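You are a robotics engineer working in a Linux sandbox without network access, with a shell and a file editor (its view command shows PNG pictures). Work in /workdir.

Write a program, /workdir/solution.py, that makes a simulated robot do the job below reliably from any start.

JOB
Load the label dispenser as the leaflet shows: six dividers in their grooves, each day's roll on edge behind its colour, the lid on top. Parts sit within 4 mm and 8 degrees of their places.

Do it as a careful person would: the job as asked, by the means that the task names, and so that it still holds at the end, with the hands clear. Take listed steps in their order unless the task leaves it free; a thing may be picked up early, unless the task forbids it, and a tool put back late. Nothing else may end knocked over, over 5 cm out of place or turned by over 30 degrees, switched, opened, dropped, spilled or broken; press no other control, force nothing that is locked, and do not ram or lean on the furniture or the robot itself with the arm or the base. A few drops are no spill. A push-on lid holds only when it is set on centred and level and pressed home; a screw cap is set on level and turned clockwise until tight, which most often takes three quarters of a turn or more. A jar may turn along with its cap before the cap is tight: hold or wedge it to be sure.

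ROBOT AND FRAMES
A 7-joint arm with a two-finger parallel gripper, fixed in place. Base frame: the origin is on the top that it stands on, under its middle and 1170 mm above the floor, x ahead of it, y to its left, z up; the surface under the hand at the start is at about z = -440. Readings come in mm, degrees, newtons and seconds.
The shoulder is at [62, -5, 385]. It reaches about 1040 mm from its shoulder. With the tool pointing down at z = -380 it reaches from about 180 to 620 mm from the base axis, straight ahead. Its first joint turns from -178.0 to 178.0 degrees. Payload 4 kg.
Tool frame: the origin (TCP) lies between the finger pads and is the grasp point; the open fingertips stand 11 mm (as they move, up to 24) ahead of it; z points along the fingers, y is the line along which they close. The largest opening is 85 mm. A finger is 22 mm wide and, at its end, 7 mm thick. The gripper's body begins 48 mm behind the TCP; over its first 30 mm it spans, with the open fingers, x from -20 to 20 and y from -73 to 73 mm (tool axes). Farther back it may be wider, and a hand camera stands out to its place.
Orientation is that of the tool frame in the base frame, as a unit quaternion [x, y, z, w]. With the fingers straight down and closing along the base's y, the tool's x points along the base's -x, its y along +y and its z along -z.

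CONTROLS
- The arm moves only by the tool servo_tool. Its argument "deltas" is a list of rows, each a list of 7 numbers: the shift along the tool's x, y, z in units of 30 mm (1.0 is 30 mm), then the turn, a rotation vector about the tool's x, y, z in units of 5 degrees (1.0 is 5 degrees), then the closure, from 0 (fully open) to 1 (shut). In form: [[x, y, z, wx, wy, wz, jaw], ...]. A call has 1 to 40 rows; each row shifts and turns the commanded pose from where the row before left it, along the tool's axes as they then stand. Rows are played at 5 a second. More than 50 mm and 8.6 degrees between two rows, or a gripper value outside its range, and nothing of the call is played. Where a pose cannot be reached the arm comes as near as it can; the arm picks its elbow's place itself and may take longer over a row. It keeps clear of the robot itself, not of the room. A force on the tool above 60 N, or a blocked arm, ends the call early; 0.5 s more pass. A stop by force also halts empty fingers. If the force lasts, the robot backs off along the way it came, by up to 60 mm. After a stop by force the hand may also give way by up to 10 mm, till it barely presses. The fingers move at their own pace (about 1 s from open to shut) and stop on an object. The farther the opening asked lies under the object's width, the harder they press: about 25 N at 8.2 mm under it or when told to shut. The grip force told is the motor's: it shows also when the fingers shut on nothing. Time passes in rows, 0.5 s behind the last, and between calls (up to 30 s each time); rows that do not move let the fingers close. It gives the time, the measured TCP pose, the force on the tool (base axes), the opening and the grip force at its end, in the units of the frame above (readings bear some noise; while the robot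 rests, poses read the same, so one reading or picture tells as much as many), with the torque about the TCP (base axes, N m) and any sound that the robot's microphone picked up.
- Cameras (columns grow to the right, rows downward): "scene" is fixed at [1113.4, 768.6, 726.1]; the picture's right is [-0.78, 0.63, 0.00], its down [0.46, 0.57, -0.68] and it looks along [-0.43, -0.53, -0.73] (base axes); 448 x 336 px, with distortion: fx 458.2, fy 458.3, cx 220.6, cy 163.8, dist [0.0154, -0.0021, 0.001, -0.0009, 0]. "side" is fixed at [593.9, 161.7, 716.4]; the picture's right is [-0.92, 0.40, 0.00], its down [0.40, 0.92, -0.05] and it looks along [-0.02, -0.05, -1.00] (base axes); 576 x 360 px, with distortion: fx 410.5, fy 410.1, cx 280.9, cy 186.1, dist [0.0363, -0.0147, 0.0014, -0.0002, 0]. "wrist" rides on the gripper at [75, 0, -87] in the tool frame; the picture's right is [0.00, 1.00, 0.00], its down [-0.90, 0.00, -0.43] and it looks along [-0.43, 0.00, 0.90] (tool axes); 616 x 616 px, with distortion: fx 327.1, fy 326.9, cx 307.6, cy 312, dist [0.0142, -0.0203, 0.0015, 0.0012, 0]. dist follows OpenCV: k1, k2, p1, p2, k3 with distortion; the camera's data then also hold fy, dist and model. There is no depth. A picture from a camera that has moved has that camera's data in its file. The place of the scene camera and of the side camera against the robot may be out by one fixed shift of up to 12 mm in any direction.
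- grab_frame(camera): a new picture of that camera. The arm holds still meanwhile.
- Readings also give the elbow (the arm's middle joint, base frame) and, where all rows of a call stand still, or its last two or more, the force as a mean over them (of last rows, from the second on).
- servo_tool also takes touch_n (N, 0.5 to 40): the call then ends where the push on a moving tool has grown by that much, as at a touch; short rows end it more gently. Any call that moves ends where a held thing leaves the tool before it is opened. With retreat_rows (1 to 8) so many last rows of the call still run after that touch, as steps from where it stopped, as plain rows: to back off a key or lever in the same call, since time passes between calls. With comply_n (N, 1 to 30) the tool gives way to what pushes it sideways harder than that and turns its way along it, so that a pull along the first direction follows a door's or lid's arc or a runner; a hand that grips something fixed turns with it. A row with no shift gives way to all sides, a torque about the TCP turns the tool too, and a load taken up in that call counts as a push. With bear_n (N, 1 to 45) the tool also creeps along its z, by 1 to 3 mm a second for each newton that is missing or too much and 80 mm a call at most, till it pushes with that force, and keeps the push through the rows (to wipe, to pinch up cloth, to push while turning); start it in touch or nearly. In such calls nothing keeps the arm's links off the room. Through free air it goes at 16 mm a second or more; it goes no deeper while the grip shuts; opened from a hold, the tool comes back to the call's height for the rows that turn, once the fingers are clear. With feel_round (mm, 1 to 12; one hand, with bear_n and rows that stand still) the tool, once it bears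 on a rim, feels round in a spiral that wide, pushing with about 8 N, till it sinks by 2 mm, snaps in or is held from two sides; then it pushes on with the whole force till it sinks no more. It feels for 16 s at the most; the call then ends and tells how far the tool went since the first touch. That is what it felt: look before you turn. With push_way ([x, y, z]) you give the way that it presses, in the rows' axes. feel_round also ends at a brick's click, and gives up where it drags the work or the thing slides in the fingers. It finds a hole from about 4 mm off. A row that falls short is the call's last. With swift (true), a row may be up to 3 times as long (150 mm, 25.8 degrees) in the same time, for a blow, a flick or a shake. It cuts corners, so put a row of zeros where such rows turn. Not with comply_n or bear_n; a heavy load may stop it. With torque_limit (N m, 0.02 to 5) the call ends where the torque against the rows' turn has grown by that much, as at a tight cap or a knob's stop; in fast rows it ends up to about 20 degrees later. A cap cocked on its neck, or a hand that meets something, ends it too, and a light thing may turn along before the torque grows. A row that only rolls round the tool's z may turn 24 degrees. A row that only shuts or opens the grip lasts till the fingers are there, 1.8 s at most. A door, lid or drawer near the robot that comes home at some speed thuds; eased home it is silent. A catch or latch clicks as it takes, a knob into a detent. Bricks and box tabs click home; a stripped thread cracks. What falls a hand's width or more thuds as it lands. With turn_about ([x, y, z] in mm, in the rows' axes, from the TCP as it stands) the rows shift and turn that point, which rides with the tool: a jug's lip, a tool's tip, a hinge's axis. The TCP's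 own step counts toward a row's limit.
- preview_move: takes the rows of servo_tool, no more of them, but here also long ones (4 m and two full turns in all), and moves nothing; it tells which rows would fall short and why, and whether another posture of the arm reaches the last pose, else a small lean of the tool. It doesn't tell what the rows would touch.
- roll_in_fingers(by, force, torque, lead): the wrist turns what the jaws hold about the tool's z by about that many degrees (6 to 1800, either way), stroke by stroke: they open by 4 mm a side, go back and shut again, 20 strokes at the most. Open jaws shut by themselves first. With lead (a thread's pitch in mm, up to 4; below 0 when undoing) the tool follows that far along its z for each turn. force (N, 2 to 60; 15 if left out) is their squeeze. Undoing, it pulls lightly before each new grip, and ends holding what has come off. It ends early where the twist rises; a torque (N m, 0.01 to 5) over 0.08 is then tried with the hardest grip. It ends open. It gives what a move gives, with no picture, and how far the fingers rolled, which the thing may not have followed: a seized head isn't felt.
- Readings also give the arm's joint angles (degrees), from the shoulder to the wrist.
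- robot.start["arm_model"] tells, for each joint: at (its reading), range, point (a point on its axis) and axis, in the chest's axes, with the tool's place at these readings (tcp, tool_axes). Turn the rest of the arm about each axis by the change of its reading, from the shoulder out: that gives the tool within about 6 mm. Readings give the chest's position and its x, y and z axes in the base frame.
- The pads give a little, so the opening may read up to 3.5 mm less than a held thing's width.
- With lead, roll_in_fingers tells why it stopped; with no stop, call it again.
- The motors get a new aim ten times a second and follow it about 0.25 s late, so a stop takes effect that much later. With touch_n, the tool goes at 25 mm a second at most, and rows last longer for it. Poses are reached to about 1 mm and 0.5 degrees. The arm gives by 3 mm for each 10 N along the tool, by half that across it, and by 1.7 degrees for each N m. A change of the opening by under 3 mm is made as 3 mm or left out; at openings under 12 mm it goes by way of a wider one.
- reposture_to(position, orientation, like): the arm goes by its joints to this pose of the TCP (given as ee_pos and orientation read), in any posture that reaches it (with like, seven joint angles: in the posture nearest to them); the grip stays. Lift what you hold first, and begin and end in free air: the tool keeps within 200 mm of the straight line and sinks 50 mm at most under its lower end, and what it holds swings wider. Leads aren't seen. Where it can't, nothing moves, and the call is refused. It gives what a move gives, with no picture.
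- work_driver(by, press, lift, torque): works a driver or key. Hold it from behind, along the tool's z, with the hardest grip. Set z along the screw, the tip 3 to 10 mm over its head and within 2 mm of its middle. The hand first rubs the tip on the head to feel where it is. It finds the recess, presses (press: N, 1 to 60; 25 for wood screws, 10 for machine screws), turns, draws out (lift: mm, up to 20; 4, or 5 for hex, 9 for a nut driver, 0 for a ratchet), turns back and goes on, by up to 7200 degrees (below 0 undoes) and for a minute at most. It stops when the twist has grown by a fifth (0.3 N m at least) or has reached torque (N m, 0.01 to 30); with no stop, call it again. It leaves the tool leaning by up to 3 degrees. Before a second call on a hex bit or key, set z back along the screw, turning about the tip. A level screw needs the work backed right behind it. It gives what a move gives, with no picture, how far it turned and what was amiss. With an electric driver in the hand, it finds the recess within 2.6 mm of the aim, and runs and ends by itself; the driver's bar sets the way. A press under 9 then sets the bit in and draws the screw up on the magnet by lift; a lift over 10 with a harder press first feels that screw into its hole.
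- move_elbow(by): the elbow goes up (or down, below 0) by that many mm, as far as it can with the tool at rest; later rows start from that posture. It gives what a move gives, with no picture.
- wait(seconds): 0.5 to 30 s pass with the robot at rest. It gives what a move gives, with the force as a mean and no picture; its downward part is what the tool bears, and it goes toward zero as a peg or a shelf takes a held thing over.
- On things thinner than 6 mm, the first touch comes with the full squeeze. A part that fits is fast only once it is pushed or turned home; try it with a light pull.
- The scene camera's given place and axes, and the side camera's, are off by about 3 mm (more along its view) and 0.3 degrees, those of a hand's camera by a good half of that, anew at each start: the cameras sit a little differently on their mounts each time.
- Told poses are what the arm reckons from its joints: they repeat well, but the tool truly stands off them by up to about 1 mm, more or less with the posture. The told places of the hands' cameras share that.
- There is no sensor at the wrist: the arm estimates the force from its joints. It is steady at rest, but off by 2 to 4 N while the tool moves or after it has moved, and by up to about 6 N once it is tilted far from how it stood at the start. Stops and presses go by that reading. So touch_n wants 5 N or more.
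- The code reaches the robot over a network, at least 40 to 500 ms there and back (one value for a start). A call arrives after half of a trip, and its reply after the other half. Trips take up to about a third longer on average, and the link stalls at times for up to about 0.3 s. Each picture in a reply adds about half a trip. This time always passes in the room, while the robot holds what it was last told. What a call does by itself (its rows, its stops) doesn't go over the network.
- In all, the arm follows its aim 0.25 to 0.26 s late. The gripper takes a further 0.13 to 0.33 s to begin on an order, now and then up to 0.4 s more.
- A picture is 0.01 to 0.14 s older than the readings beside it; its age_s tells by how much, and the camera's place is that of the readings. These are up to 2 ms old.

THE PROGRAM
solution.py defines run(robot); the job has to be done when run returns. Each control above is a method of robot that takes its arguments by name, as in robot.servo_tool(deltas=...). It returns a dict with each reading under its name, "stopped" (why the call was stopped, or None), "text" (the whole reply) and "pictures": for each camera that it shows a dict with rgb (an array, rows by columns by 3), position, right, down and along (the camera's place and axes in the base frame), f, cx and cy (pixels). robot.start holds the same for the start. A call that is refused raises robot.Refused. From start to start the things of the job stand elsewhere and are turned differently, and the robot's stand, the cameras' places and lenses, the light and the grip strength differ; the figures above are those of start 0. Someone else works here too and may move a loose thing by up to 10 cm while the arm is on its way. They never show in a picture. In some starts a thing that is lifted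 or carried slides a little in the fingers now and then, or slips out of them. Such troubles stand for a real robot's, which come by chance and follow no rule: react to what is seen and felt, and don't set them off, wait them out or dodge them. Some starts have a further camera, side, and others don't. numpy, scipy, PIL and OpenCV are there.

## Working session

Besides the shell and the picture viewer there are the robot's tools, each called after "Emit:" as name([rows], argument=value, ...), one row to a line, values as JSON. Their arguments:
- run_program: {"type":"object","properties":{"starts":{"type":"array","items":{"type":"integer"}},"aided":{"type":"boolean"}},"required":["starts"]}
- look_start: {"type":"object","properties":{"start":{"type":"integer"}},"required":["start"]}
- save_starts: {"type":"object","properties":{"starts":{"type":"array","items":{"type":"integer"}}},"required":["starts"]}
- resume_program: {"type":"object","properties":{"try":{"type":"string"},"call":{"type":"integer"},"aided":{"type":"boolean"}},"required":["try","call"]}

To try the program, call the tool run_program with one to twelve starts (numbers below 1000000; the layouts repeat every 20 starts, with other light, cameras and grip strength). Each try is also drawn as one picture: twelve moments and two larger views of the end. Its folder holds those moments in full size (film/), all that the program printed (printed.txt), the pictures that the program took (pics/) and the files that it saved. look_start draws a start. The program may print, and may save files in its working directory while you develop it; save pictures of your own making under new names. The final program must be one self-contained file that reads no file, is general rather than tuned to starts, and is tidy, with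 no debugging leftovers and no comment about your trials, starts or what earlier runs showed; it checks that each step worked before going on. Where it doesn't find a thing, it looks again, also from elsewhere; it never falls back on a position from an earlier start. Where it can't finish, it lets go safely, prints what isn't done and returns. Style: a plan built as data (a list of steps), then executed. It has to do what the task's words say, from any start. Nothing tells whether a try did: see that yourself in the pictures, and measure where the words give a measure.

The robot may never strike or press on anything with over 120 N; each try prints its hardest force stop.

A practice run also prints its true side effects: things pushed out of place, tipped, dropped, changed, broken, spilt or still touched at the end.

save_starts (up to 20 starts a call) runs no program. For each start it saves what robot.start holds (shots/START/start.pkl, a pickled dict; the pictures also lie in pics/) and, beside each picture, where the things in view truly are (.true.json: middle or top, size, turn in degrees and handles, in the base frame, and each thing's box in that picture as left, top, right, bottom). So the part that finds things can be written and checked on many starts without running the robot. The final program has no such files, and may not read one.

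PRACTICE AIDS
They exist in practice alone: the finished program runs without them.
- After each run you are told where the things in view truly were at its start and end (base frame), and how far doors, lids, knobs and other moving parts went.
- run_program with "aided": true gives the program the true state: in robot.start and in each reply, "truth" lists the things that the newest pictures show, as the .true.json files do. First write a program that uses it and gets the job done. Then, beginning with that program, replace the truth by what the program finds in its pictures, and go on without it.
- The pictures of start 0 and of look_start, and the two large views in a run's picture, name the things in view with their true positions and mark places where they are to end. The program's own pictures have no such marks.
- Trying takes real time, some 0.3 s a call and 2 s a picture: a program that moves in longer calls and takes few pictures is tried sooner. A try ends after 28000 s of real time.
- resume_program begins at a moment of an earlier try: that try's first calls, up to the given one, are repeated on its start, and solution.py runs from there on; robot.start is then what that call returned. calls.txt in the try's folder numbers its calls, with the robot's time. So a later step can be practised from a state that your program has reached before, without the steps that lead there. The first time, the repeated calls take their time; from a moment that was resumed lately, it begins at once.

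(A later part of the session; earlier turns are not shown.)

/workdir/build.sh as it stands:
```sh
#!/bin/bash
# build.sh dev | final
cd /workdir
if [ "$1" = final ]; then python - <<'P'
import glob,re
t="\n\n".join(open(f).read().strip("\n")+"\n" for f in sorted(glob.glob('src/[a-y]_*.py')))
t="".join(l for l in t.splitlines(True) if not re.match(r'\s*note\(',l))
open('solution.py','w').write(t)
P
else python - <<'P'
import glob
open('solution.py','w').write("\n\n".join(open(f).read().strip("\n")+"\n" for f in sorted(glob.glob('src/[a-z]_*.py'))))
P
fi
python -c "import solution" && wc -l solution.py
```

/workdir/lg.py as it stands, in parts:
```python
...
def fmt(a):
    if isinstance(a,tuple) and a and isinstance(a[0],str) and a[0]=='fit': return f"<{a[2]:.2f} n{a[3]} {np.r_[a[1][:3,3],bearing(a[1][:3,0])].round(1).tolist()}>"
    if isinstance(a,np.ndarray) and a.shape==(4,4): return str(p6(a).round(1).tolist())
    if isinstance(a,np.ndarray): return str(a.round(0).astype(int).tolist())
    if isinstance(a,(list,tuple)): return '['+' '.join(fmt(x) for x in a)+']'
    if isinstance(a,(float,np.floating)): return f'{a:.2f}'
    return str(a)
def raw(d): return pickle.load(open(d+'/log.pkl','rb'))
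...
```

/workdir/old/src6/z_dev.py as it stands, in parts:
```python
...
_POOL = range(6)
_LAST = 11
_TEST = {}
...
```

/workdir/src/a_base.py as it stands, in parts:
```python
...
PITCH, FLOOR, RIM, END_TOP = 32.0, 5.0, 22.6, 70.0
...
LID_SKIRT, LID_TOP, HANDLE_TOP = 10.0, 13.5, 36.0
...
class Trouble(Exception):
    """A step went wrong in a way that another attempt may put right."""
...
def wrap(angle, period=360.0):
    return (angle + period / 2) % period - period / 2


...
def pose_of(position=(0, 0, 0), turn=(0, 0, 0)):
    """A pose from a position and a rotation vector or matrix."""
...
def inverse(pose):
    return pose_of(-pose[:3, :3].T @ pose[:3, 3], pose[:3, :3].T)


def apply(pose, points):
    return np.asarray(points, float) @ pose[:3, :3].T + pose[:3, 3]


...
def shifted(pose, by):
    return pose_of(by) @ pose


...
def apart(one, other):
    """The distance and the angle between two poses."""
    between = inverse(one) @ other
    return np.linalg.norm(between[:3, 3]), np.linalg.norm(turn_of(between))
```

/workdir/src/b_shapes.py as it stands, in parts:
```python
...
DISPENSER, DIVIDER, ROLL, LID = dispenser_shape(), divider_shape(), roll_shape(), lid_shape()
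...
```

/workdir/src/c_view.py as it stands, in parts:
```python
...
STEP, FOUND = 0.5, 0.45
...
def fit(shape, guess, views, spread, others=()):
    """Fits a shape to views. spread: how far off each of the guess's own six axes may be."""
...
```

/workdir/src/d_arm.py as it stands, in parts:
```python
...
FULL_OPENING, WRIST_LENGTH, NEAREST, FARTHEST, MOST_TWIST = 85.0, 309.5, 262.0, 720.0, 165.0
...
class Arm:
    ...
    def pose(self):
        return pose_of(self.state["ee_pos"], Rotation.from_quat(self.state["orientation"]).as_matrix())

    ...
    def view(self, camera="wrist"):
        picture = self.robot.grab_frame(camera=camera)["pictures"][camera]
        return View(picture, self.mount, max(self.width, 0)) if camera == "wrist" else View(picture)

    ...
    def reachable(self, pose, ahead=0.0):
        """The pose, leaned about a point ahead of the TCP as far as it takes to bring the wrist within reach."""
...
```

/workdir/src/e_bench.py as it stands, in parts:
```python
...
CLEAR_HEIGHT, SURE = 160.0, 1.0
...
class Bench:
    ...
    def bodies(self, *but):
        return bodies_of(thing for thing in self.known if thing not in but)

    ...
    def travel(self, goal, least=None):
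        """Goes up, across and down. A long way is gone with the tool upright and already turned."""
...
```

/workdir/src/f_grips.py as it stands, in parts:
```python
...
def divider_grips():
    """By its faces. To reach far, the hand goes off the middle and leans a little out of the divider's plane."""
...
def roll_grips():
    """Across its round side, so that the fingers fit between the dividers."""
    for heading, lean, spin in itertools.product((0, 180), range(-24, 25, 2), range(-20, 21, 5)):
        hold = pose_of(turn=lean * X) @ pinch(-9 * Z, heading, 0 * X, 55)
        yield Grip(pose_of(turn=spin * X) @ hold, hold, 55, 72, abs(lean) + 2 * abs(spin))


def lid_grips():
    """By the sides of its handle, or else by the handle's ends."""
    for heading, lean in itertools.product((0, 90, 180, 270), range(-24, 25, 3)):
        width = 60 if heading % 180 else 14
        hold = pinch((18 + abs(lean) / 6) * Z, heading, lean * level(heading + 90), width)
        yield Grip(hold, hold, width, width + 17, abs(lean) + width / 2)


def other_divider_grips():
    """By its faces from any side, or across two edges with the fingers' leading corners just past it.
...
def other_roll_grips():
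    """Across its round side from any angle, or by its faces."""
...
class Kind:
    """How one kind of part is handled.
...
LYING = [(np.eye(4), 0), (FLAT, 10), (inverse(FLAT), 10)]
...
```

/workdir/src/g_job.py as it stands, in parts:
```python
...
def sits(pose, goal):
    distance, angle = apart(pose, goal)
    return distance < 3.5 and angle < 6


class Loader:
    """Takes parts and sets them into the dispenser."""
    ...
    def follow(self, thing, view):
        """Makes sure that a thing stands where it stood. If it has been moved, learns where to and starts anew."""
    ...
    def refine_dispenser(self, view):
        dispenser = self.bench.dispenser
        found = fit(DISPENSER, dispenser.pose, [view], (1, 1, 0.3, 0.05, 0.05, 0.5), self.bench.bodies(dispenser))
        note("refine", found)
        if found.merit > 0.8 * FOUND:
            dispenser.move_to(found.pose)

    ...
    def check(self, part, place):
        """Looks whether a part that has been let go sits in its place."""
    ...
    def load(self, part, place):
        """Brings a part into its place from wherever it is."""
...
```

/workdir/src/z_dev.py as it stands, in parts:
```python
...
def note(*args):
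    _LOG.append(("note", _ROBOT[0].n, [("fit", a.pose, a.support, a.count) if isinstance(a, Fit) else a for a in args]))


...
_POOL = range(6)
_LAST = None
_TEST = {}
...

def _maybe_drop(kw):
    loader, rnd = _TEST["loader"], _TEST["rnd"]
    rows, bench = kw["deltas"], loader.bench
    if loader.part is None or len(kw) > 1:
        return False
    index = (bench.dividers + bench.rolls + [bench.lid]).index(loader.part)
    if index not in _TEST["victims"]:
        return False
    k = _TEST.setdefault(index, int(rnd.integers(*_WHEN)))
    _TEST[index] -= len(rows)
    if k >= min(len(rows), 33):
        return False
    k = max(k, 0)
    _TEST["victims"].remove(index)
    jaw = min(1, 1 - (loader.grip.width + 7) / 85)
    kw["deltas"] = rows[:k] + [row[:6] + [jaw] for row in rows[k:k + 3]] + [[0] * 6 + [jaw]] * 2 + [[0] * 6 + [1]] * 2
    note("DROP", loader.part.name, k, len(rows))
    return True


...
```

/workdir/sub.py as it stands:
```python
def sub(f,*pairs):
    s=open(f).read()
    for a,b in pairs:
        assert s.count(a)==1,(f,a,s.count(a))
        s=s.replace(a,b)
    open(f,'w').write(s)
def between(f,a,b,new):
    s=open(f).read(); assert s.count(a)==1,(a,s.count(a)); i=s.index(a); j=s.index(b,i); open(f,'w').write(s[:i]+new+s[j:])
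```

View /workdir/v/a.png

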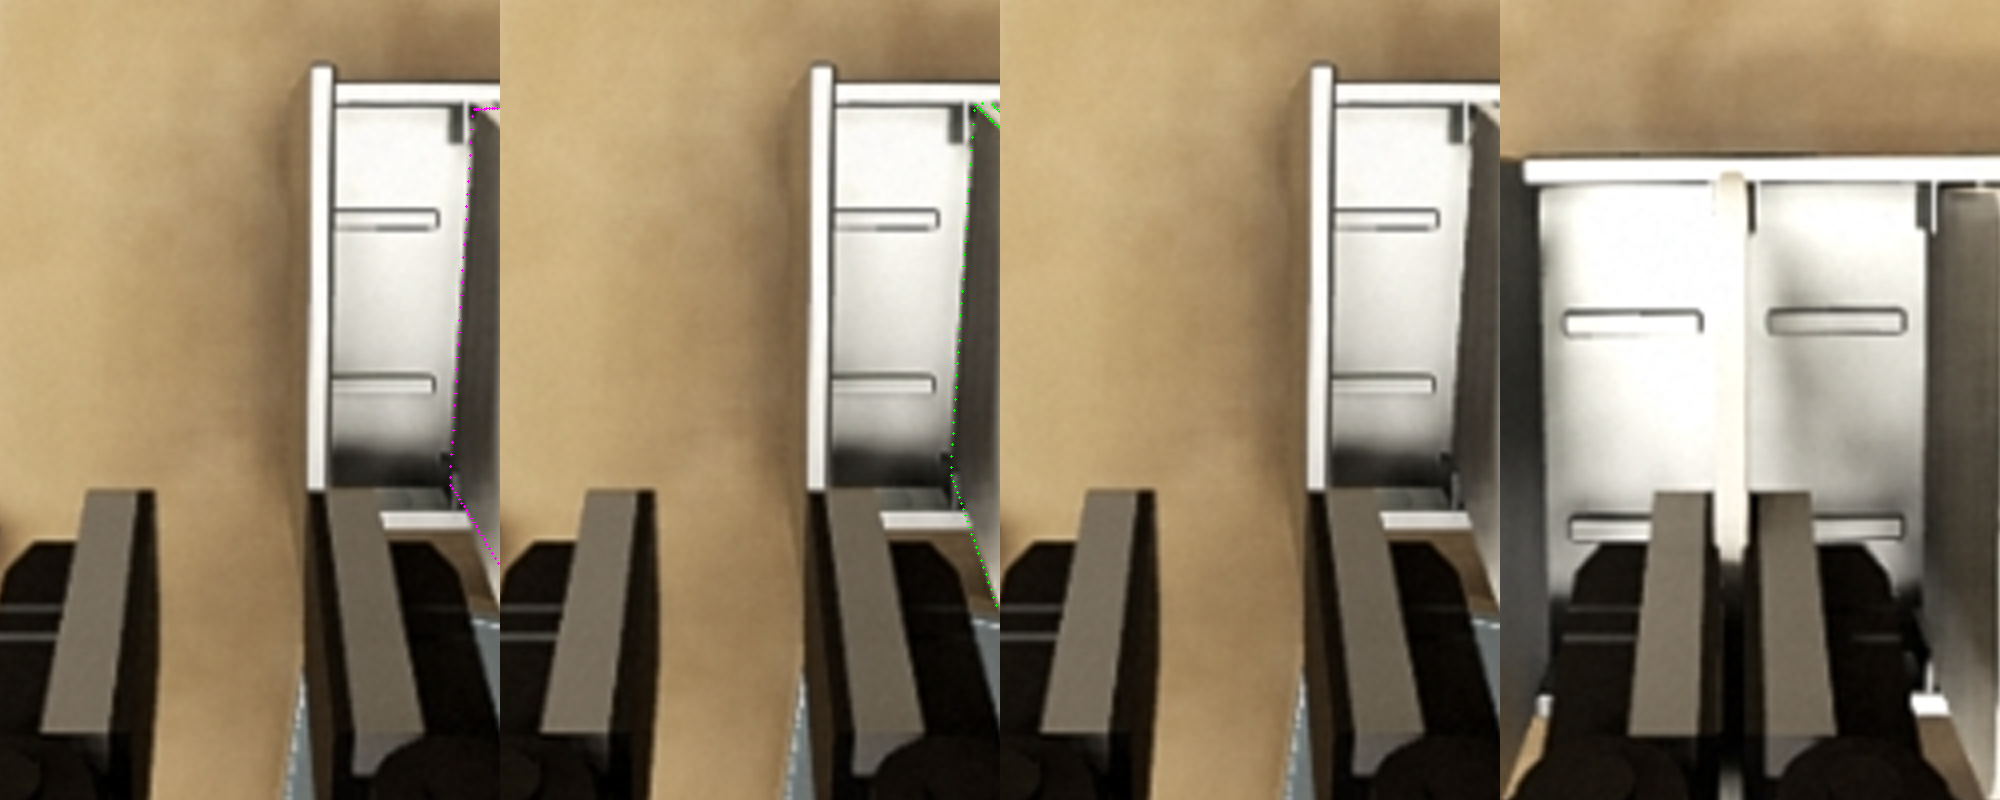

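```bash
cd /workdir && cp -r src old/src_final_1 && grep -n "MOST_TWIST" src/*.py && sed -n '/def check/,/def load(/p' src/g_job.py && sed -n '/^class Kind/,/^def backed_off/p' src/f_grips.py && cat sub.py && python - <<'P'
from lg import *
for d in sorted(glob.glob('runs/02[79]*')):
    L=raw(d)
    J=np.array([e[3]['joint angles'] for e in L if e[0] in('servo_tool','reposture_to')])
    R=[np.round(e[2]['like'][4:]).astype(int).tolist() for e in L if e[0]=='reposture_to']
    print(d,np.abs(J).max(0).round(),[r for r in R if abs(r[2])>125 or abs(r[0])>60])
P
```

```text
src/d_arm.py:3:FULL_OPENING, WRIST_LENGTH, NEAREST, FARTHEST, MOST_TWIST = 85.0, 309.5, 262.0, 720.0, 165.0
src/d_arm.py:84:        roll = np.where(np.abs(spin - roll) > MOST_TWIST, wrap(roll + 180), roll)
src/d_arm.py:91:                                  5 * (MOST_TWIST - np.abs(self.twist(pose)))])
    def check(self, part, place):
        """Looks whether a part that has been let go sits in its place."""
        arm, bench, views = self.arm, self.bench, []
        above = bench.above(arm.aim, 240 if part.shape is LID else CLEAR_HEIGHT)
        for aside in (45, -45):
            bench.travel(arm.reachable(shifted(above, aside * bench.dispenser.pose[:3, 0])))
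            views.append(arm.view())
            if part.shape is not LID:
                self.follow(bench.dispenser, views[-1])
                self.refine_dispenser(views[-1])
            goal = bench.dispenser.pose @ place
            spread = (1.2, 2, 2, 0 if part.shape is ROLL else 2, 1.5, 1)
            fits = [fit(part.shape, shifted(goal, high * Z), views, spread, bench.bodies(part)) for high in (0, 9, 18)]
            found = max(fits, key=lambda found: found.merit - 0.01 * apart(found.pose, goal)[0])
            note("check", part.name, found, inverse(goal) @ found.pose)
            if found.merit > 0.8 * FOUND and sits(found.pose, goal):
                return
        raise Trouble(f"the {part.name} does not sit in its place")

    def load(self, part, place):
class Kind:
    """How one kind of part is handled.

    rests: how it may be put down on the table, upright first, each with how far it may drop into that.
    entry: how deep it sinks into its place. slack: how far short of that it counts as seated.
    release: by how much the fingers open to let go. in_hand_spread: how it may shift in them.
    """
    grips: list
    other_grips: list
    rests: list
    entry: float
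    slack: float
    release: float
    in_hand_spread: tuple = None


LYING = [(np.eye(4), 0), (FLAT, 10), (inverse(FLAT), 10)]
KINDS = {
    DIVIDER: Kind(list(divider_grips()), list(other_divider_grips()),
                  LYING + [(pose_of(turn=turn * X), 0) for turn in (90, 180, 270)], RIM - FLOOR, 4, 12),
    ROLL: Kind(list(roll_grips()), list(other_roll_grips()), LYING, END_TOP - FLOOR, 12, 6, (1.5, 0.5, 3, 0, 1.5, 1)),
    LID: Kind(list(lid_grips()), [], LYING[:1], LID_SKIRT, 4, 20, (1.5, 1, 3, 1, 1.5, 0.7)),
}


def backed_off(part, grip):
def sub(f,*pairs):
    s=open(f).read()
    for a,b in pairs:
        assert s.count(a)==1,(f,a,s.count(a))
        s=s.replace(a,b)
    open(f,'w').write(s)
def between(f,a,b,new):
    s=open(f).read(); assert s.count(a)==1,(a,s.count(a)); i=s.index(a); j=s.index(b,i); open(f,'w').write(s[:i]+new+s[j:])
runs/027_start102 [ 44. 121.  38.  99.  40.  48. 138.] []
runs/027_start109 [ 46. 122.  23. 133.  65.  47. 138.] [[-66, 6, -3]]
runs/027_start112 [ 82.  58.  30. 142.  21.  89. 139.] []
runs/027_start115 [ 48. 126.  30. 127.  47.  49. 136.] []
runs/027_start116 [ 46. 121.  22. 133.  31.  51. 136.] []
runs/027_start117 [ 50. 123.  38. 120.  79.  45. 139.] [[-65, -2, 55], [84, 17, -134], [-76, 8, 13], [26, 5, -131]]
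runs/029_start114 [ 48. 123.  36. 103.  99.  69. 176.] [[66, 13, -129], [84, 13, -149], [86, -6, -157]]
```

```bash
cd /workdir && python - <<'P'
from sub import *
sub('src/d_arm.py',("roll = np.where(np.abs(spin - roll) > MOST_TWIST, wrap(roll + 180), roll)",
 "roll = np.where(np.abs(spin - roll) > np.minimum(MOST_TWIST, 225 - np.abs(roll)), wrap(roll + 180), roll)"))
sub('src/f_grips.py',
("""    release: by how much the fingers open to let go. in_hand_spread: how it may shift in them.
""","""    hitches: how it may hang above its place. play: how far it may stand off its place or a hitch.
    release: by how much the fingers open to let go. in_hand_spread: how it may shift in them.
"""),
("""    slack: float
    release: float
""","""    slack: float
    hitches: list
    play: tuple
    release: float
"""),
("""KINDS = {
    DIVIDER: Kind(list(divider_grips()), list(other_divider_grips()),
                  LYING + [(pose_of(turn=turn * X), 0) for turn in (90, 180, 270)], RIM - FLOOR, 4, 12),
    ROLL: Kind(list(roll_grips()), list(other_roll_grips()), LYING, END_TOP - FLOOR, 12, 6, (1.5, 0.5, 3, 0, 1.5, 1)),
    LID: Kind(list(lid_grips()), [], LYING[:1], LID_SKIRT, 4, 20, (1.5, 1, 3, 1, 1.5, 0.7)),
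}""","""RAISED = [pose_of(9 * Z), pose_of(18 * Z)]
ONE_CORNER_ON_RIM = [pose_of((0, -5.5 * side, 8), 13 * side * X) for side in (-1, 1)]
KINDS = {
    DIVIDER: Kind(list(divider_grips()), list(other_divider_grips()),
                  LYING + [(pose_of(turn=turn * X), 0) for turn in (90, 180, 270)], RIM - FLOOR, 4,
                  RAISED + ONE_CORNER_ON_RIM, (0.8, 1, 1.2, 1.2, 1.5, 0.6), 12),
    ROLL: Kind(list(roll_grips()), list(other_roll_grips()), LYING, END_TOP - FLOOR, 12,
               RAISED, (1.2, 2, 2, 0, 1.5, 1), 6, (1.5, 0.5, 3, 0, 1.5, 1)),
    LID: Kind(list(lid_grips()), [], LYING[:1], LID_SKIRT, 4,
              RAISED, (1.2, 2, 2, 2, 1.5, 1), 20, (1.5, 1, 3, 1, 1.5, 0.7)),
}"""))
between('src/g_job.py','    def check(self, part, place):','    def load(self, part, place):','''    def check(self, part, place):
        """Looks from two sides whether a part that has been let go sits in its place."""
        arm, bench, kind, views = self.arm, self.bench, KINDS[part.shape], []
        above = bench.above(arm.aim, 240 if part.shape is LID else CLEAR_HEIGHT)
        for aside in (45, -45):
            bench.travel(arm.reachable(shifted(above, aside * bench.dispenser.pose[:3, 0])))
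            views.append(arm.view())
            if part.shape is not LID:
                self.follow(bench.dispenser, views[-1])
                self.refine_dispenser(views[-1])
        goal = bench.dispenser.pose @ place
        guesses = [goal] + [goal @ hitch for hitch in kind.hitches]
        fits = [fit(part.shape, guess, views, kind.play, bench.bodies(part)) for guess in guesses]
        found = max(fits, key=lambda found: found.merit - 0.003 * apart(found.pose, goal)[0])
        note("check", part.name, found, inverse(goal) @ found.pose, [f.merit for f in fits], goal)
        if found.merit < 0.8 * FOUND or not sits(found.pose, goal):
            raise Trouble(f"the {part.name} does not sit in its place")

''')
s=open('src/z_dev.py').read()
s=s.replace('''def _maybe_drop(kw):''','''_TILTS = 2
_set_in = Loader.set_in


def _tilted_set_in(self, place):
    rnd = _TEST["rnd"]
    tilted = _TEST.setdefault("tilted", set(rnd.choice(6, _TILTS, replace=False)))
    index = (self.bench.dividers + self.bench.rolls + [self.bench.lid]).index(self.part)
    if index in tilted:
        tilted.remove(index)
        side = rnd.choice([-1, 1])
        note("TILT", index, side)
        wrong = place @ pose_of((0, -side * _TILT_Y, 9), 13.5 * side * X)
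        _set_in(self, wrong)
        self.bench.dividers[index].pose = self.bench.dispenser.pose @ place
    else:
        _set_in(self, place)


_TILT_Y = 5.0
Loader.set_in = _tilted_set_in


def _maybe_drop(kw):''').replace("_LAST = None","_LAST = 11")
open('src/z_dev.py','w').write(s)
P
python - <<'P'
import sys; sys.path.insert(0,'/workdir')
import os; os.chdir('/workdir')
from dv import *
for side in (-1,1):
    for y in (4.5,5,5.5,6):
        T=pose_of((0,0,35))@pose_of((0,-side*y,8),13*side*X)
        print(side,y,apply(T,np.array([[0,-37.5,-30],[0,37.5,-30]])).round(1).tolist(), 'edge at rim', [round(float(apply(T,np.array([0,s*37.5,-30+18]))[1]),1) for s in (-1,1)])
P
```

```text
-1 4.5 [[0.0, -38.8, 22.2], [0.0, 34.3, 5.3]] edge at rim [-34.7, 38.3]
-1 5 [[0.0, -38.3, 22.2], [0.0, 34.8, 5.3]] edge at rim [-34.2, 38.8]
-1 5.5 [[0.0, -37.8, 22.2], [0.0, 35.3, 5.3]] edge at rim [-33.7, 39.3]
-1 6 [[0.0, -37.3, 22.2], [0.0, 35.8, 5.3]] edge at rim [-33.2, 39.8]
1 4.5 [[0.0, -34.3, 5.3], [0.0, 38.8, 22.2]] edge at rim [-38.3, 34.7]
1 5 [[0.0, -34.8, 5.3], [0.0, 38.3, 22.2]] edge at rim [-38.8, 34.2]
1 5.5 [[0.0, -35.3, 5.3], [0.0, 37.8, 22.2]] edge at rim [-39.3, 33.7]
1 6 [[0.0, -35.8, 5.3], [0.0, 37.3, 22.2]] edge at rim [-39.8, 33.2]
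```

```bash
cd /workdir && sed -i 's/-5.5 \* side, 8/-4.6 * side, 8/' src/f_grips.py && sed -i 's/_TILT_Y = 5.0/_TILT_Y = 4.2/; s/^_TILTS = 2/_TILTS = 3/' src/z_dev.py && ./build.sh dev
```

```text
2189 solution.py
```

Emit:
run_program(starts=[114,109,112,117], aided=true)

```text
start 114: the program ran to its end; ended at 910 s after 466 calls; force stops 0; side effects: none; picture: runs/031_start114/film.png
truly, at the start (base frame, mm): label dispenser middle [585.0, 74.0, -405.0], turned 94.0 degrees; divider middle [483.0, 258.0, -404.0], turned 70.0 degrees; divider middle [494.0, 289.0, -404.0], turned 70.0 degrees; divider middle [505.0, 320.0, -404.0], turned 70.0 degrees; divider middle [516.0, 351.0, -404.0], turned 70.0 degrees; divider middle [528.0, 382.0, -404.0], turned 70.0 degrees; divider middle [539.0, 413.0, -404.0], turned 70.0 degrees; monday label roll middle [554.0, -116.0, -406.0], turned 3.0 degrees; tuesday label roll middle [560.0, -228.0, -406.0], turned 3.0 degrees; wednesday label roll middle [467.0, -149.0, -406.0], turned 3.0 degrees; thursday label roll middle [646.0, -195.0, -406.0], turned 3.0 degrees; friday label roll middle [557.0, -172.0, -406.0], turned 3.0 degrees; saturday label roll middle [470.0, -205.0, -406.0], turned 3.0 degrees; sunday label roll middle [643.0, -139.0, -406.0], turned 3.0 degrees; dispenser lid middle [466.0, 63.0, -422.0], turned 87.0 degrees
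truly, at the end (base frame, mm): label dispenser middle [585.0, 76.0, -405.0], turned 94.0 degrees; divider middle [590.0, -4.0, -405.0], turned 94.0 degrees; divider middle [588.0, 28.0, -405.0], turned 94.0 degrees; divider middle [586.0, 60.0, -405.0], turned 94.0 degrees; divider middle [584.0, 92.0, -405.0], turned 94.0 degrees; divider middle [581.0, 124.0, -405.0], turned 94.0 degrees; divider middle [578.0, 156.0, -405.0], turned 94.0 degrees; monday label roll middle [554.0, -116.0, -406.0], turned 3.0 degrees; tuesday label roll middle [560.0, -228.0, -406.0], turned 3.0 degrees; wednesday label roll middle [467.0, -149.0, -406.0], turned 3.0 degrees; thursday label roll middle [646.0, -195.0, -406.0], turned 3.0 degrees; friday label roll middle [557.0, -172.0, -406.0], turned 3.0 degrees; saturday label roll middle [470.0, -205.0, -406.0], turned 3.0 degrees; sunday label roll middle [643.0, -139.0, -406.0], turned 3.0 degrees; dispenser lid middle [466.0, 63.0, -422.0], turned 87.0 degrees; leaflet middle [292.0, 72.0, -307.0], turned 90.0 degrees
Trying to stand divider 1 in its groove: the divider does not sit in its place
Trying to stand divider 2 in its groove: the divider does not sit in its place
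Trying to stand divider 2 in its groove: the arm stopped: stopped in row 4: the held thing left the tool; the commanded pose is now the measured one
Trying to stand divider 2 in its groove: the arm stopped: stopped in row 6: the held thing left the tool; the commanded pose is now the measured one
Trying to stand divider 4 in its groove: the divider does not sit in its place
The dispenser is loaded and its lid is on.

start 109: the program ran to its end; ended at 443 s after 220 calls; force stops 0; side effects: none; picture: runs/031_start109/film.png
truly, at the start (base frame, mm): label dispenser middle [593.0, 62.0, -405.0], turned 79.0 degrees; divider middle [552.0, 252.0, -404.0], turned 116.0 degrees; divider middle [537.0, 281.0, -404.0], turned 116.0 degrees; divider middle [523.0, 311.0, -404.0], turned 116.0 degrees; divider middle [508.0, 340.0, -404.0], turned 116.0 degrees; divider middle [494.0, 370.0, -404.0], turned 116.0 degrees; divider middle [479.0, 400.0, -404.0], turned 116.0 degrees; monday label roll middle [542.0, -127.0, -406.0], turned 3.0 degrees; tuesday label roll middle [548.0, -238.0, -406.0], turned 3.0 degrees; wednesday label roll middle [456.0, -160.0, -406.0], turned 3.0 degrees; thursday label roll middle [635.0, -205.0, -406.0], turned 3.0 degrees; friday label roll middle [545.0, -183.0, -406.0], turned 3.0 degrees; saturday label roll middle [459.0, -216.0, -406.0], turned 3.0 degrees; sunday label roll middle [631.0, -149.0, -406.0], turned 3.0 degrees; dispenser lid middle [461.0, 60.0, -422.0], turned 90.0 degrees
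truly, at the end (base frame, mm): label dispenser middle [593.0, 62.0, -405.0], turned 80.0 degrees; divider middle [578.0, -17.0, -405.0], turned 80.0 degrees; divider middle [585.0, 14.0, -405.0], turned 80.0 degrees; divider middle [590.0, 46.0, -405.0], turned 80.0 degrees; divider middle [596.0, 77.0, -405.0], turned 80.0 degrees; divider middle [602.0, 109.0, -405.0], turned 80.0 degrees; divider middle [607.0, 141.0, -405.0], turned 79.0 degrees; monday label roll middle [542.0, -127.0, -406.0], turned 3.0 degrees; tuesday label roll middle [548.0, -238.0, -406.0], turned 3.0 degrees; wednesday label roll middle [456.0, -160.0, -406.0], turned 3.0 degrees; thursday label roll middle [635.0, -205.0, -406.0], turned 3.0 degrees; friday label roll middle [545.0, -183.0, -406.0], turned 3.0 degrees; saturday label roll middle [459.0, -216.0, -406.0], turned 3.0 degrees; sunday label roll middle [631.0, -149.0, -406.0], turned 3.0 degrees; dispenser lid middle [461.0, 60.0, -422.0], turned 90.0 degrees; divider holder middle [516.0, 324.0, -431.0], turned 116.0 degrees
Trying to stand divider 3 in its groove: the arm stopped: out of reach
Trying to stand divider 5 in its groove: the arm stopped: out of reach
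The dispenser is loaded and its lid is on.

start 112: the program ran to its end; ended at 712 s after 357 calls; force stops 0; side effects: none; picture: runs/031_start112/film.png
truly, at the start (base frame, mm): label dispenser middle [259.0, -193.0, 35.0], turned -89.0 degrees; divider middle [188.0, -388.0, 36.0], turned -90.0 degrees; divider middle [188.0, -421.0, 36.0], turned -90.0 degrees; divider middle [188.0, -454.0, 36.0], turned -90.0 degrees; divider middle [188.0, -487.0, 36.0], turned -90.0 degrees; divider middle [188.0, -520.0, 36.0], turned -90.0 degrees; divider middle [188.0, -553.0, 36.0], turned -90.0 degrees; monday label roll middle [265.0, -7.0, 34.0], turned 178.0 degrees; tuesday label roll middle [269.0, 105.0, 34.0], turned 178.0 degrees; wednesday label roll middle [354.0, 18.0, 34.0], turned 178.0 degrees; thursday label roll middle [180.0, 80.0, 34.0], turned 178.0 degrees; friday label roll middle [267.0, 49.0, 34.0], turned 178.0 degrees; saturday label roll middle [356.0, 74.0, 34.0], turned 178.0 degrees; sunday label roll middle [178.0, 24.0, 34.0], turned 178.0 degrees; dispenser lid middle [372.0, -270.0, 18.0], turned -90.0 degrees; leaflet middle [557.0, -194.0, 133.0], turned -87.0 degrees
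truly, at the end (base frame, mm): label dispenser middle [259.0, -193.0, 35.0], turned -89.0 degrees; divider middle [257.0, -113.0, 35.0], turned -89.0 degrees; divider middle [258.0, -145.0, 35.0], turned -89.0 degrees; divider middle [259.0, -177.0, 35.0], turned -89.0 degrees; divider middle [258.0, -209.0, 35.0], turned -89.0 degrees; divider middle [260.0, -241.0, 35.0], turned -89.0 degrees; divider middle [260.0, -273.0, 35.0], turned -89.0 degrees; monday label roll middle [265.0, -7.0, 34.0], turned 178.0 degrees; tuesday label roll middle [269.0, 105.0, 34.0], turned 178.0 degrees; wednesday label roll middle [354.0, 18.0, 34.0], turned 178.0 degrees; thursday label roll middle [180.0, 80.0, 34.0], turned 178.0 degrees; friday label roll middle [267.0, 49.0, 34.0], turned 178.0 degrees; saturday label roll middle [356.0, 74.0, 34.0], turned 178.0 degrees; sunday label roll middle [178.0, 24.0, 34.0], turned 178.0 degrees; dispenser lid middle [372.0, -270.0, 18.0], turned -90.0 degrees; divider holder middle [188.0, -470.0, 9.0], turned -90.0 degrees
Trying to stand divider 1 in its groove: the divider does not sit in its place
Trying to stand divider 3 in its groove: the arm stopped: out of reach
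Trying to stand divider 4 in its groove: the divider does not sit in its place
The dispenser is loaded and its lid is on.

start 117: the program ran to its end; ended at 765 s after 346 calls; force stops 0; side effects: none; picture: runs/031_start117/film.png
truly, at the start (base frame, mm): label dispenser middle [567.0, 43.0, -405.0], turned 91.0 degrees; divider middle [501.0, 252.0, -404.0], turned 86.0 degrees; divider middle [503.0, 285.0, -404.0], turned 86.0 degrees; divider middle [506.0, 318.0, -404.0], turned 86.0 degrees; divider middle [508.0, 351.0, -404.0], turned 86.0 degrees; divider middle [510.0, 384.0, -404.0], turned 86.0 degrees; divider middle [512.0, 417.0, -404.0], turned 86.0 degrees; monday label roll middle [532.0, -129.0, -406.0], turned 9.0 degrees; tuesday label roll middle [549.0, -240.0, -406.0], turned 9.0 degrees; wednesday label roll middle [449.0, -171.0, -406.0], turned 9.0 degrees; thursday label roll middle [632.0, -199.0, -406.0], turned 9.0 degrees; friday label roll middle [540.0, -185.0, -406.0], turned 9.0 degrees; saturday label roll middle [458.0, -226.0, -406.0], turned 9.0 degrees; sunday label roll middle [623.0, -143.0, -406.0], turned 9.0 degrees; dispenser lid middle [461.0, 60.0, -422.0], turned 90.0 degrees
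truly, at the end (base frame, mm): label dispenser middle [567.0, 43.0, -405.0], turned 91.0 degrees; divider middle [568.0, -37.0, -405.0], turned 91.0 degrees; divider middle [568.0, -5.0, -405.0], turned 91.0 degrees; divider middle [568.0, 27.0, -405.0], turned 91.0 degrees; divider middle [566.0, 59.0, -405.0], turned 91.0 degrees; divider middle [565.0, 91.0, -405.0], turned 91.0 degrees; divider middle [565.0, 123.0, -405.0], turned 92.0 degrees; monday label roll middle [532.0, -129.0, -406.0], turned 9.0 degrees; tuesday label roll middle [549.0, -240.0, -406.0], turned 9.0 degrees; wednesday label roll middle [449.0, -171.0, -406.0], turned 9.0 degrees; thursday label roll middle [632.0, -199.0, -406.0], turned 9.0 degrees; friday label roll middle [540.0, -185.0, -406.0], turned 9.0 degrees; saturday label roll middle [458.0, -226.0, -406.0], turned 9.0 degrees; sunday label roll middle [623.0, -143.0, -406.0], turned 9.0 degrees; dispenser lid middle [461.0, 60.0, -422.0], turned 90.0 degrees; leaflet middle [292.0, 113.0, -307.0], turned 90.0 degrees
Trying to stand divider 4 in its groove: the divider does not sit in its place
Trying to stand divider 5 in its groove: the divider does not sit in its place
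Trying to stand divider 6 in its groove: the divider does not sit in its place
The dispenser is loaded and its lid is on.
```

```bash
cd /workdir && cat > ck.py <<'P'
from lg import *
for d in sorted(glob.glob('runs/'+sys.argv[1]+'*')):
    L=raw(d); print(d); T=None
    for e in L:
        if e[0]!='note':
            T=e[3].get('truth') or T; continue
        a=e[2]
        if a[0] in('TILT','TROUBLE'): print('  ',e[1],*a)
        if a[0]=='located': print('  ',e[1],'located',fmt(a[2]))
        if a[0]=='check':
            s=''
            if T:
                key=[k for k in T[0] if isinstance(T[0][k],list) and len(T[0][k])==3 and k!='size'][0]
                t=min([t for t in T if a[1].split()[-1] in t['name'].split()[-1:]] or T,key=lambda t:np.linalg.norm(np.array(t[key])-a[5][:3,3]))
                s=f"true tilt {t.get('tilt')} dz {t[key][2]-a[5][2,3]:.1f}"
            print('  ',e[1],'check',a[1],fmt(a[3]),np.round(a[4],2),s)
P
python ck.py 031; python lg.py 031/114 60 330 step,TROUBLE,seat,down,held,gripped,TILT,check | cut -c1-200
```

```text
runs/031_start109
   36 TILT 0 1
   52 check divider [0.5, 1.2, 0.9, 0.0, -0.3, -0.3] [0.63 0.5  0.3  0.36 0.48] true tilt 0 dz 2.1
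   83 check divider [-0.1, -0.1, 0.7, -0.3, -0.1, -0.1] [0.56 0.42 0.34 0.33 0.26] true tilt 0 dz 1.6
   93 TILT 2 1
   100 TROUBLE the arm stopped: out of reach
   119 check divider [0.0, 0.5, 1.0, -0.1, -0.1, -0.0] [0.54 0.43 0.31 0.29 0.32] true tilt 0 dz 2.0
   144 check divider [-0.3, 0.2, 1.0, 0.2, -0.0, -0.1] [0.53 0.43 0.28 0.27 0.31] true tilt 0 dz 1.8
   154 TILT 4 1
   161 TROUBLE the arm stopped: out of reach
   180 check divider [-0.3, 0.9, 0.6, 1.1, -0.1, -0.0] [0.56 0.44 0.28 0.28 0.32] true tilt 0 dz 1.6
   220 check divider [-0.2, 1.1, 0.0, -0.6, 0.2, -0.3] [0.62 0.44 0.25 0.31 0.31] true tilt 0 dz 1.9
runs/031_start112
   42 TILT 0 -1
   59 check divider [-0.0, 4.2, 7.6, -13.0, 0.2, 0.0] [0.39 0.46 0.33 0.77 0.33] true tilt 14 dz 9.4
   59 TROUBLE the divider does not sit in its place
   97 located [263.0, -112.9, 40.6, -10.3, 10.1, -88.9]
   118 check divider [-0.2, -0.7, -0.0, 0.2, 0.1, 0.0] [0.71 0.52 0.39 0.42 0.37] true tilt 0 dz 1.5
   145 check divider [-0.4, 0.1, -0.3, 0.3, 0.2, 0.2] [0.71 0.51 0.38 0.41 0.36] true tilt 0 dz 1.3
   156 TILT 2 1
   163 TROUBLE the arm stopped: out of reach
   177 check divider [1.1, 0.2, -0.1, 0.1, 2.8, 0.1] [0.72 0.47 0.31 0.38 0.35] true tilt 3 dz 1.4
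   188 TILT 3 1
   249 check divider [-2.5, -4.0, 8.2, 10.8, -0.8, -0.4] [0.47 0.4  0.43 0.31 0.51] true tilt 11 dz 9.9
   249 TROUBLE the divider does not sit in its place
   286 located [255.8, -204.6, 42.0, 9.8, -6.7, -88.8]
   306 check divider [0.2, -0.9, -0.8, 0.3, 0.2, 0.1] [0.71 0.51 0.36 0.4  0.36] true tilt 0 dz 1.3
   332 check divider [-0.0, -0.2, -0.5, 0.5, -0.1, 0.1] [0.7  0.53 0.35 0.45 0.37] true tilt 0 dz 1.1
   357 check divider [0.0, -0.5, -0.2, 0.4, 0.1, -0.1] [0.77 0.55 0.38 0.48 0.41] true tilt 0 dz 0.9
runs/031_start114
   37 TILT 0 -1
   54 check divider [-0.0, 4.6, 7.6, -12.7, -0.5, -0.1] [0.49 0.5  0.51 0.66 0.29] true tilt 14 dz 9.6
   54 TROUBLE the divider does not sit in its place
   86 located [585.2, -4.8, -398.2, -9.1, -11.0, 93.5]
   106 check divider [0.5, 0.4, 0.7, -0.1, -0.4, 0.1] [0.72 0.58 0.47 0.46 0.51] true tilt 0 dz 1.6
   117 TILT 1 -1
   134 check divider [0.5, 4.6, 7.6, -12.8, 0.2, 0.0] [0.43 0.44 0.44 0.64 0.3 ] true tilt 14 dz 9.5
   134 TROUBLE the divider does not sit in its place
   165 located [582.3, 28.7, -398.2, -9.8, -10.6, 93.6]
   173 TROUBLE the arm stopped: stopped in row 4: the held thing left the tool; the commanded pose is now the measured one
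   206 located [582.6, 26.6, -398.3, -6.9, -12.8, 93.2]
   213 TROUBLE the arm stopped: stopped in row 6: the held thing left the tool; the commanded pose is now the measured one
   245 located [582.5, 27.6, -398.2, -8.9, -11.1, 93.6]
   265 check divider [0.3, 0.5, 0.3, -0.0, -0.3, -0.1] [0.69 0.49 0.47 0.44 0.36] true tilt 0 dz 1.7
   292 check divider [0.4, -0.2, -0.1, 0.2, -0.1, -0.1] [0.71 0.56 0.46 0.42 0.46] true tilt 0 dz 1.7
   304 TILT 3 -1
   321 check divider [0.1, 4.4, 8.3, -12.4, -0.0, 0.1] [0.41 0.44 0.36 0.62 0.28] true tilt 13 dz 10.0
   321 TROUBLE the divider does not sit in its place
   353 located [577.8, 92.1, -397.8, -9.5, -10.4, 93.8]
   373 check divider [-0.1, -0.4, 1.0, -0.4, -0.1, -0.3] [0.72 0.59 0.42 0.37 0.53] true tilt 0 dz 1.9
   407 check divider [0.2, -0.0, 0.6, -0.9, 0.0, 0.0] [0.76 0.65 0.55 0.42 0.44] true tilt 0 dz 1.2
   466 check divider [0.3, -0.1, -0.1, -1.4, 0.1, 0.1] [0.75 0.59 0.48 0.41 0.39] true tilt 0 dz 1.2
runs/031_start117
   50 check divider [-0.1, 0.1, 0.2, -0.1, -0.0, -0.3] [0.74 0.58 0.45 0.42 0.38] true tilt 0 dz 1.0
   77 check divider [-0.1, -0.4, 0.1, -0.1, -0.0, -0.0] [0.74 0.53 0.39 0.38 0.39] true tilt 0 dz 1.0
   104 check divider [0.0, -0.6, 0.2, -0.1, -0.0, 0.1] [0.75 0.56 0.39 0.4  0.39] true tilt 0 dz 1.3
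   115 TILT 3 -1
   132 check divider [-0.1, 4.4, 7.0, -13.6, -0.3, -0.2] [0.52 0.56 0.4  0.7  0.3 ] true tilt 14 dz 8.9
   132 TROUBLE the divider does not sit in its place
   165 located [562.0, 58.2, -398.4, -10.3, -11.1, 90.7]
   190 check divider [-0.2, 0.6, 0.3, 0.3, 0.1, -0.1] [0.78 0.58 0.42 0.45 0.5 ] true tilt 0 dz 1.2
   202 TILT 4 1
   218 check divider [0.8, -4.2, 7.4, 13.2, 0.0, 0.1] [0.37 0.44 0.39 0.32 0.82] true tilt 14 dz 8.6
   218 TROUBLE the divider does not sit in its place
   251 located [569.9, 91.5, -398.5, 10.4, 10.6, 90.8]
   268 check divider [-0.0, 0.3, 0.2, -0.0, 0.1, -0.1] [0.78 0.58 0.4  0.42 0.47] true tilt 0 dz 0.5
   280 TILT 5 1
   296 check divider [0.3, -4.1, 6.8, 12.8, 0.3, 0.1] [0.51 0.55 0.35 0.41 0.85] true tilt 14 dz 8.1
   296 TROUBLE the divider does not sit in its place
   329 located [569.2, 122.9, -398.8, 10.2, 10.9, 90.8]
   346 check divider [0.2, -0.4, 0.3, -0.1, 0.1, 0.3] [0.84 0.69 0.58 0.47 0.48] true tilt 0 dz 0.2
91 down 1.51
92 gripped 2.90
95 held divider [0.0, 0.0, 0.0, 0.0, 0.0, 0.0] [589.4, -4.3, -315.2, -0.2, -0.2, 94.4] [0.0, 0.4, -1.2, -0.2, -0.0, -0.0]
98 held divider [0.0, 0.0, 0.0, 0.0, 0.0, 0.0] [588.7, -2.7, -369.0, 0.0, -0.1, 93.9] [0.0, 0.4, -1.0, -0.2, -0.0, -0.0]
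100 seat divider [0 0] 1.60 [0.90 -1.00 0.90]
106 check divider <0.75 n314 [588.7, -3.0, -405.9, 94.2]> [0.5, 0.4, 0.7, -0.1, -0.4, 0.1] [0.72 0.58 0.47 0.46 0.51] [589.2, -3.4, -406.6, 0.0, 0.0, 94.1]
106 step stand divider 2 in its groove
115 down 0.50
116 gripped 2.90
117 TILT 1 -1
123 held divider [0.0, 0.0, 0.0, 0.0, 0.0, 0.0] [582.9, 28.8, -308.3, -10.4, -10.8, 93.6] [0.0, 0.5, -0.5, 0.0, 0.0, 0.0]
126 held divider [0.0, 0.0, 0.0, 0.0, 0.0, 0.0] [582.0, 28.7, -360.1, -10.6, -11.2, 93.5] [0.0, -0.5, 0.0, 0.0, 0.0, 0.0]
128 seat divider [0 0] -0.89 [-1.70 -0.50 1.70]
134 check divider <0.67 n330 [582.2, 28.7, -398.9, 94.1]> [0.5, 4.6, 7.6, -12.8, 0.2, 0.0] [0.43 0.44 0.44 0.64 0.30] [586.8, 28.5, -406.5, 0.0, 0.0, 94.1]
134 TROUBLE the divider does not sit in its place
134 step stand divider 2 in its groove
170 down 0.45
171 gripped 2.90
173 >> stopped in row 4: the held thing left the tool; the commanded pose is now the measured one []
173 TROUBLE the arm stopped: stopped in row 4: the held thing left the tool; the commanded pose is now the measured one
173 step stand divider 2 in its groove
211 down 0.38
212 gripped 3.20
213 >> stopped in row 6: the held thing left the tool; the commanded pose is now the measured one []
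213 TROUBLE the arm stopped: stopped in row 6: the held thing left the tool; the commanded pose is now the measured one
213 step stand divider 2 in its groove
250 down 0.55
251 gripped 2.90
254 held divider [0.0, 0.0, 0.0, 0.0, 0.0, 0.0] [586.6, 28.5, -315.8, -0.2, -0.0, 94.0] [-0.0, 0.1, -1.2, 0.2, 0.0, -0.0]
257 held divider [0.0, 0.0, 0.0, 0.0, 0.0, 0.0] [585.6, 29.0, -369.2, -0.2, -0.0, 94.0] [0.0, 0.1, -0.5, 0.2, 0.0, -0.0]
259 seat divider [0 0] 1.20 [0.10 0.30 1.40]
265 check divider <0.72 n322 [586.1, 28.5, -406.4, 94.0]> [0.3, 0.5, 0.3, -0.0, -0.3, -0.1] [0.69 0.49 0.47 0.44 0.36] [586.6, 28.3, -406.7, 0.0, 0.0, 94.1]
265 step stand divider 3 in its groove
274 down 0.84
275 gripped 2.90
281 held divider [0.0, 0.0, 0.0, 0.0, 0.0, 0.0] [583.8, 60.3, -316.0, -0.0, -0.2, 94.0] [0.0, 0.0, 0.0, 0.0, 0.0, 0.0]
284 held divider [0.0, 0.0, 0.0, 0.0, 0.0, 0.0] [583.8, 60.5, -369.7, -0.0, -0.1, 94.0] [0.0, 0.0, 0.2, 0.0, 0.0, 0.0]
286 seat divider [0 0] -0.19 [1.50 -0.20 3.00]
292 check divider <0.75 n312 [584.5, 60.5, -406.8, 94.0]> [0.4, -0.2, -0.1, 0.2, -0.1, -0.1] [0.71 0.56 0.46 0.42 0.46] [584.3, 60.1, -406.7, 0.0, 0.0, 94.1]
292 step stand divider 4 in its groove
302 down 0.98
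303 gripped 2.90
304 TILT 3 -1
310 held divider [0.0, 0.0, 0.0, 0.0, 0.0, 0.0] [577.3, 91.4, -308.1, -10.0, -11.2, 93.8] [-0.0, -0.0, 0.8, 0.0, 0.0, 0.0]
313 held divider [0.0, 0.0, 0.0, 0.0, 0.0, 0.0] [576.9, 91.6, -359.4, -10.5, -11.0, 93.8] [0.0, -0.6, 1.5, -0.2, 0.0, -0.0]
315 seat divider [0 0] -1.41 [1.30 1.00 1.40]
321 check divider <0.65 n314 [577.6, 92.2, -398.7, 94.2]> [0.1, 4.4, 8.3, -12.4, -0.0, 0.1] [0.41 0.44 0.36 0.62 0.28] [582.0, 92.4, -407.0, 0.0, 0.0, 94.2]
321 TROUBLE the divider does not sit in its place
321 step stand divider 4 in its groove
```

```bash
cd /workdir && python - <<'P'
from sub import *
between('src/g_job.py','        guesses = [goal] + [goal @ hitch','    def load(self, part, place):','''        guesses = [goal] + [goal @ hitch for hitch in kind.hitches]
        fits = [fit(part.shape, guess, views, kind.play, bench.bodies(part)) for guess in guesses]
        seated = max((found.merit for found in fits if sits(found.pose, goal)), default=0)
        hanging = max((found.merit for found in fits if not sits(found.pose, goal)), default=0)
        note("check", part.name, fits[0], inverse(goal) @ fits[0].pose, [seated, hanging], goal)
        if seated < max(0.8 * FOUND, hanging + 0.03):
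            raise Trouble(f"the {part.name} does not sit in its place")

''')
sub('src/z_dev.py',("_TILTS = 3","_TILTS = 0"),("_LAST = 11","_LAST = None"))
P
./build.sh dev
```

```text
2190 solution.py
```

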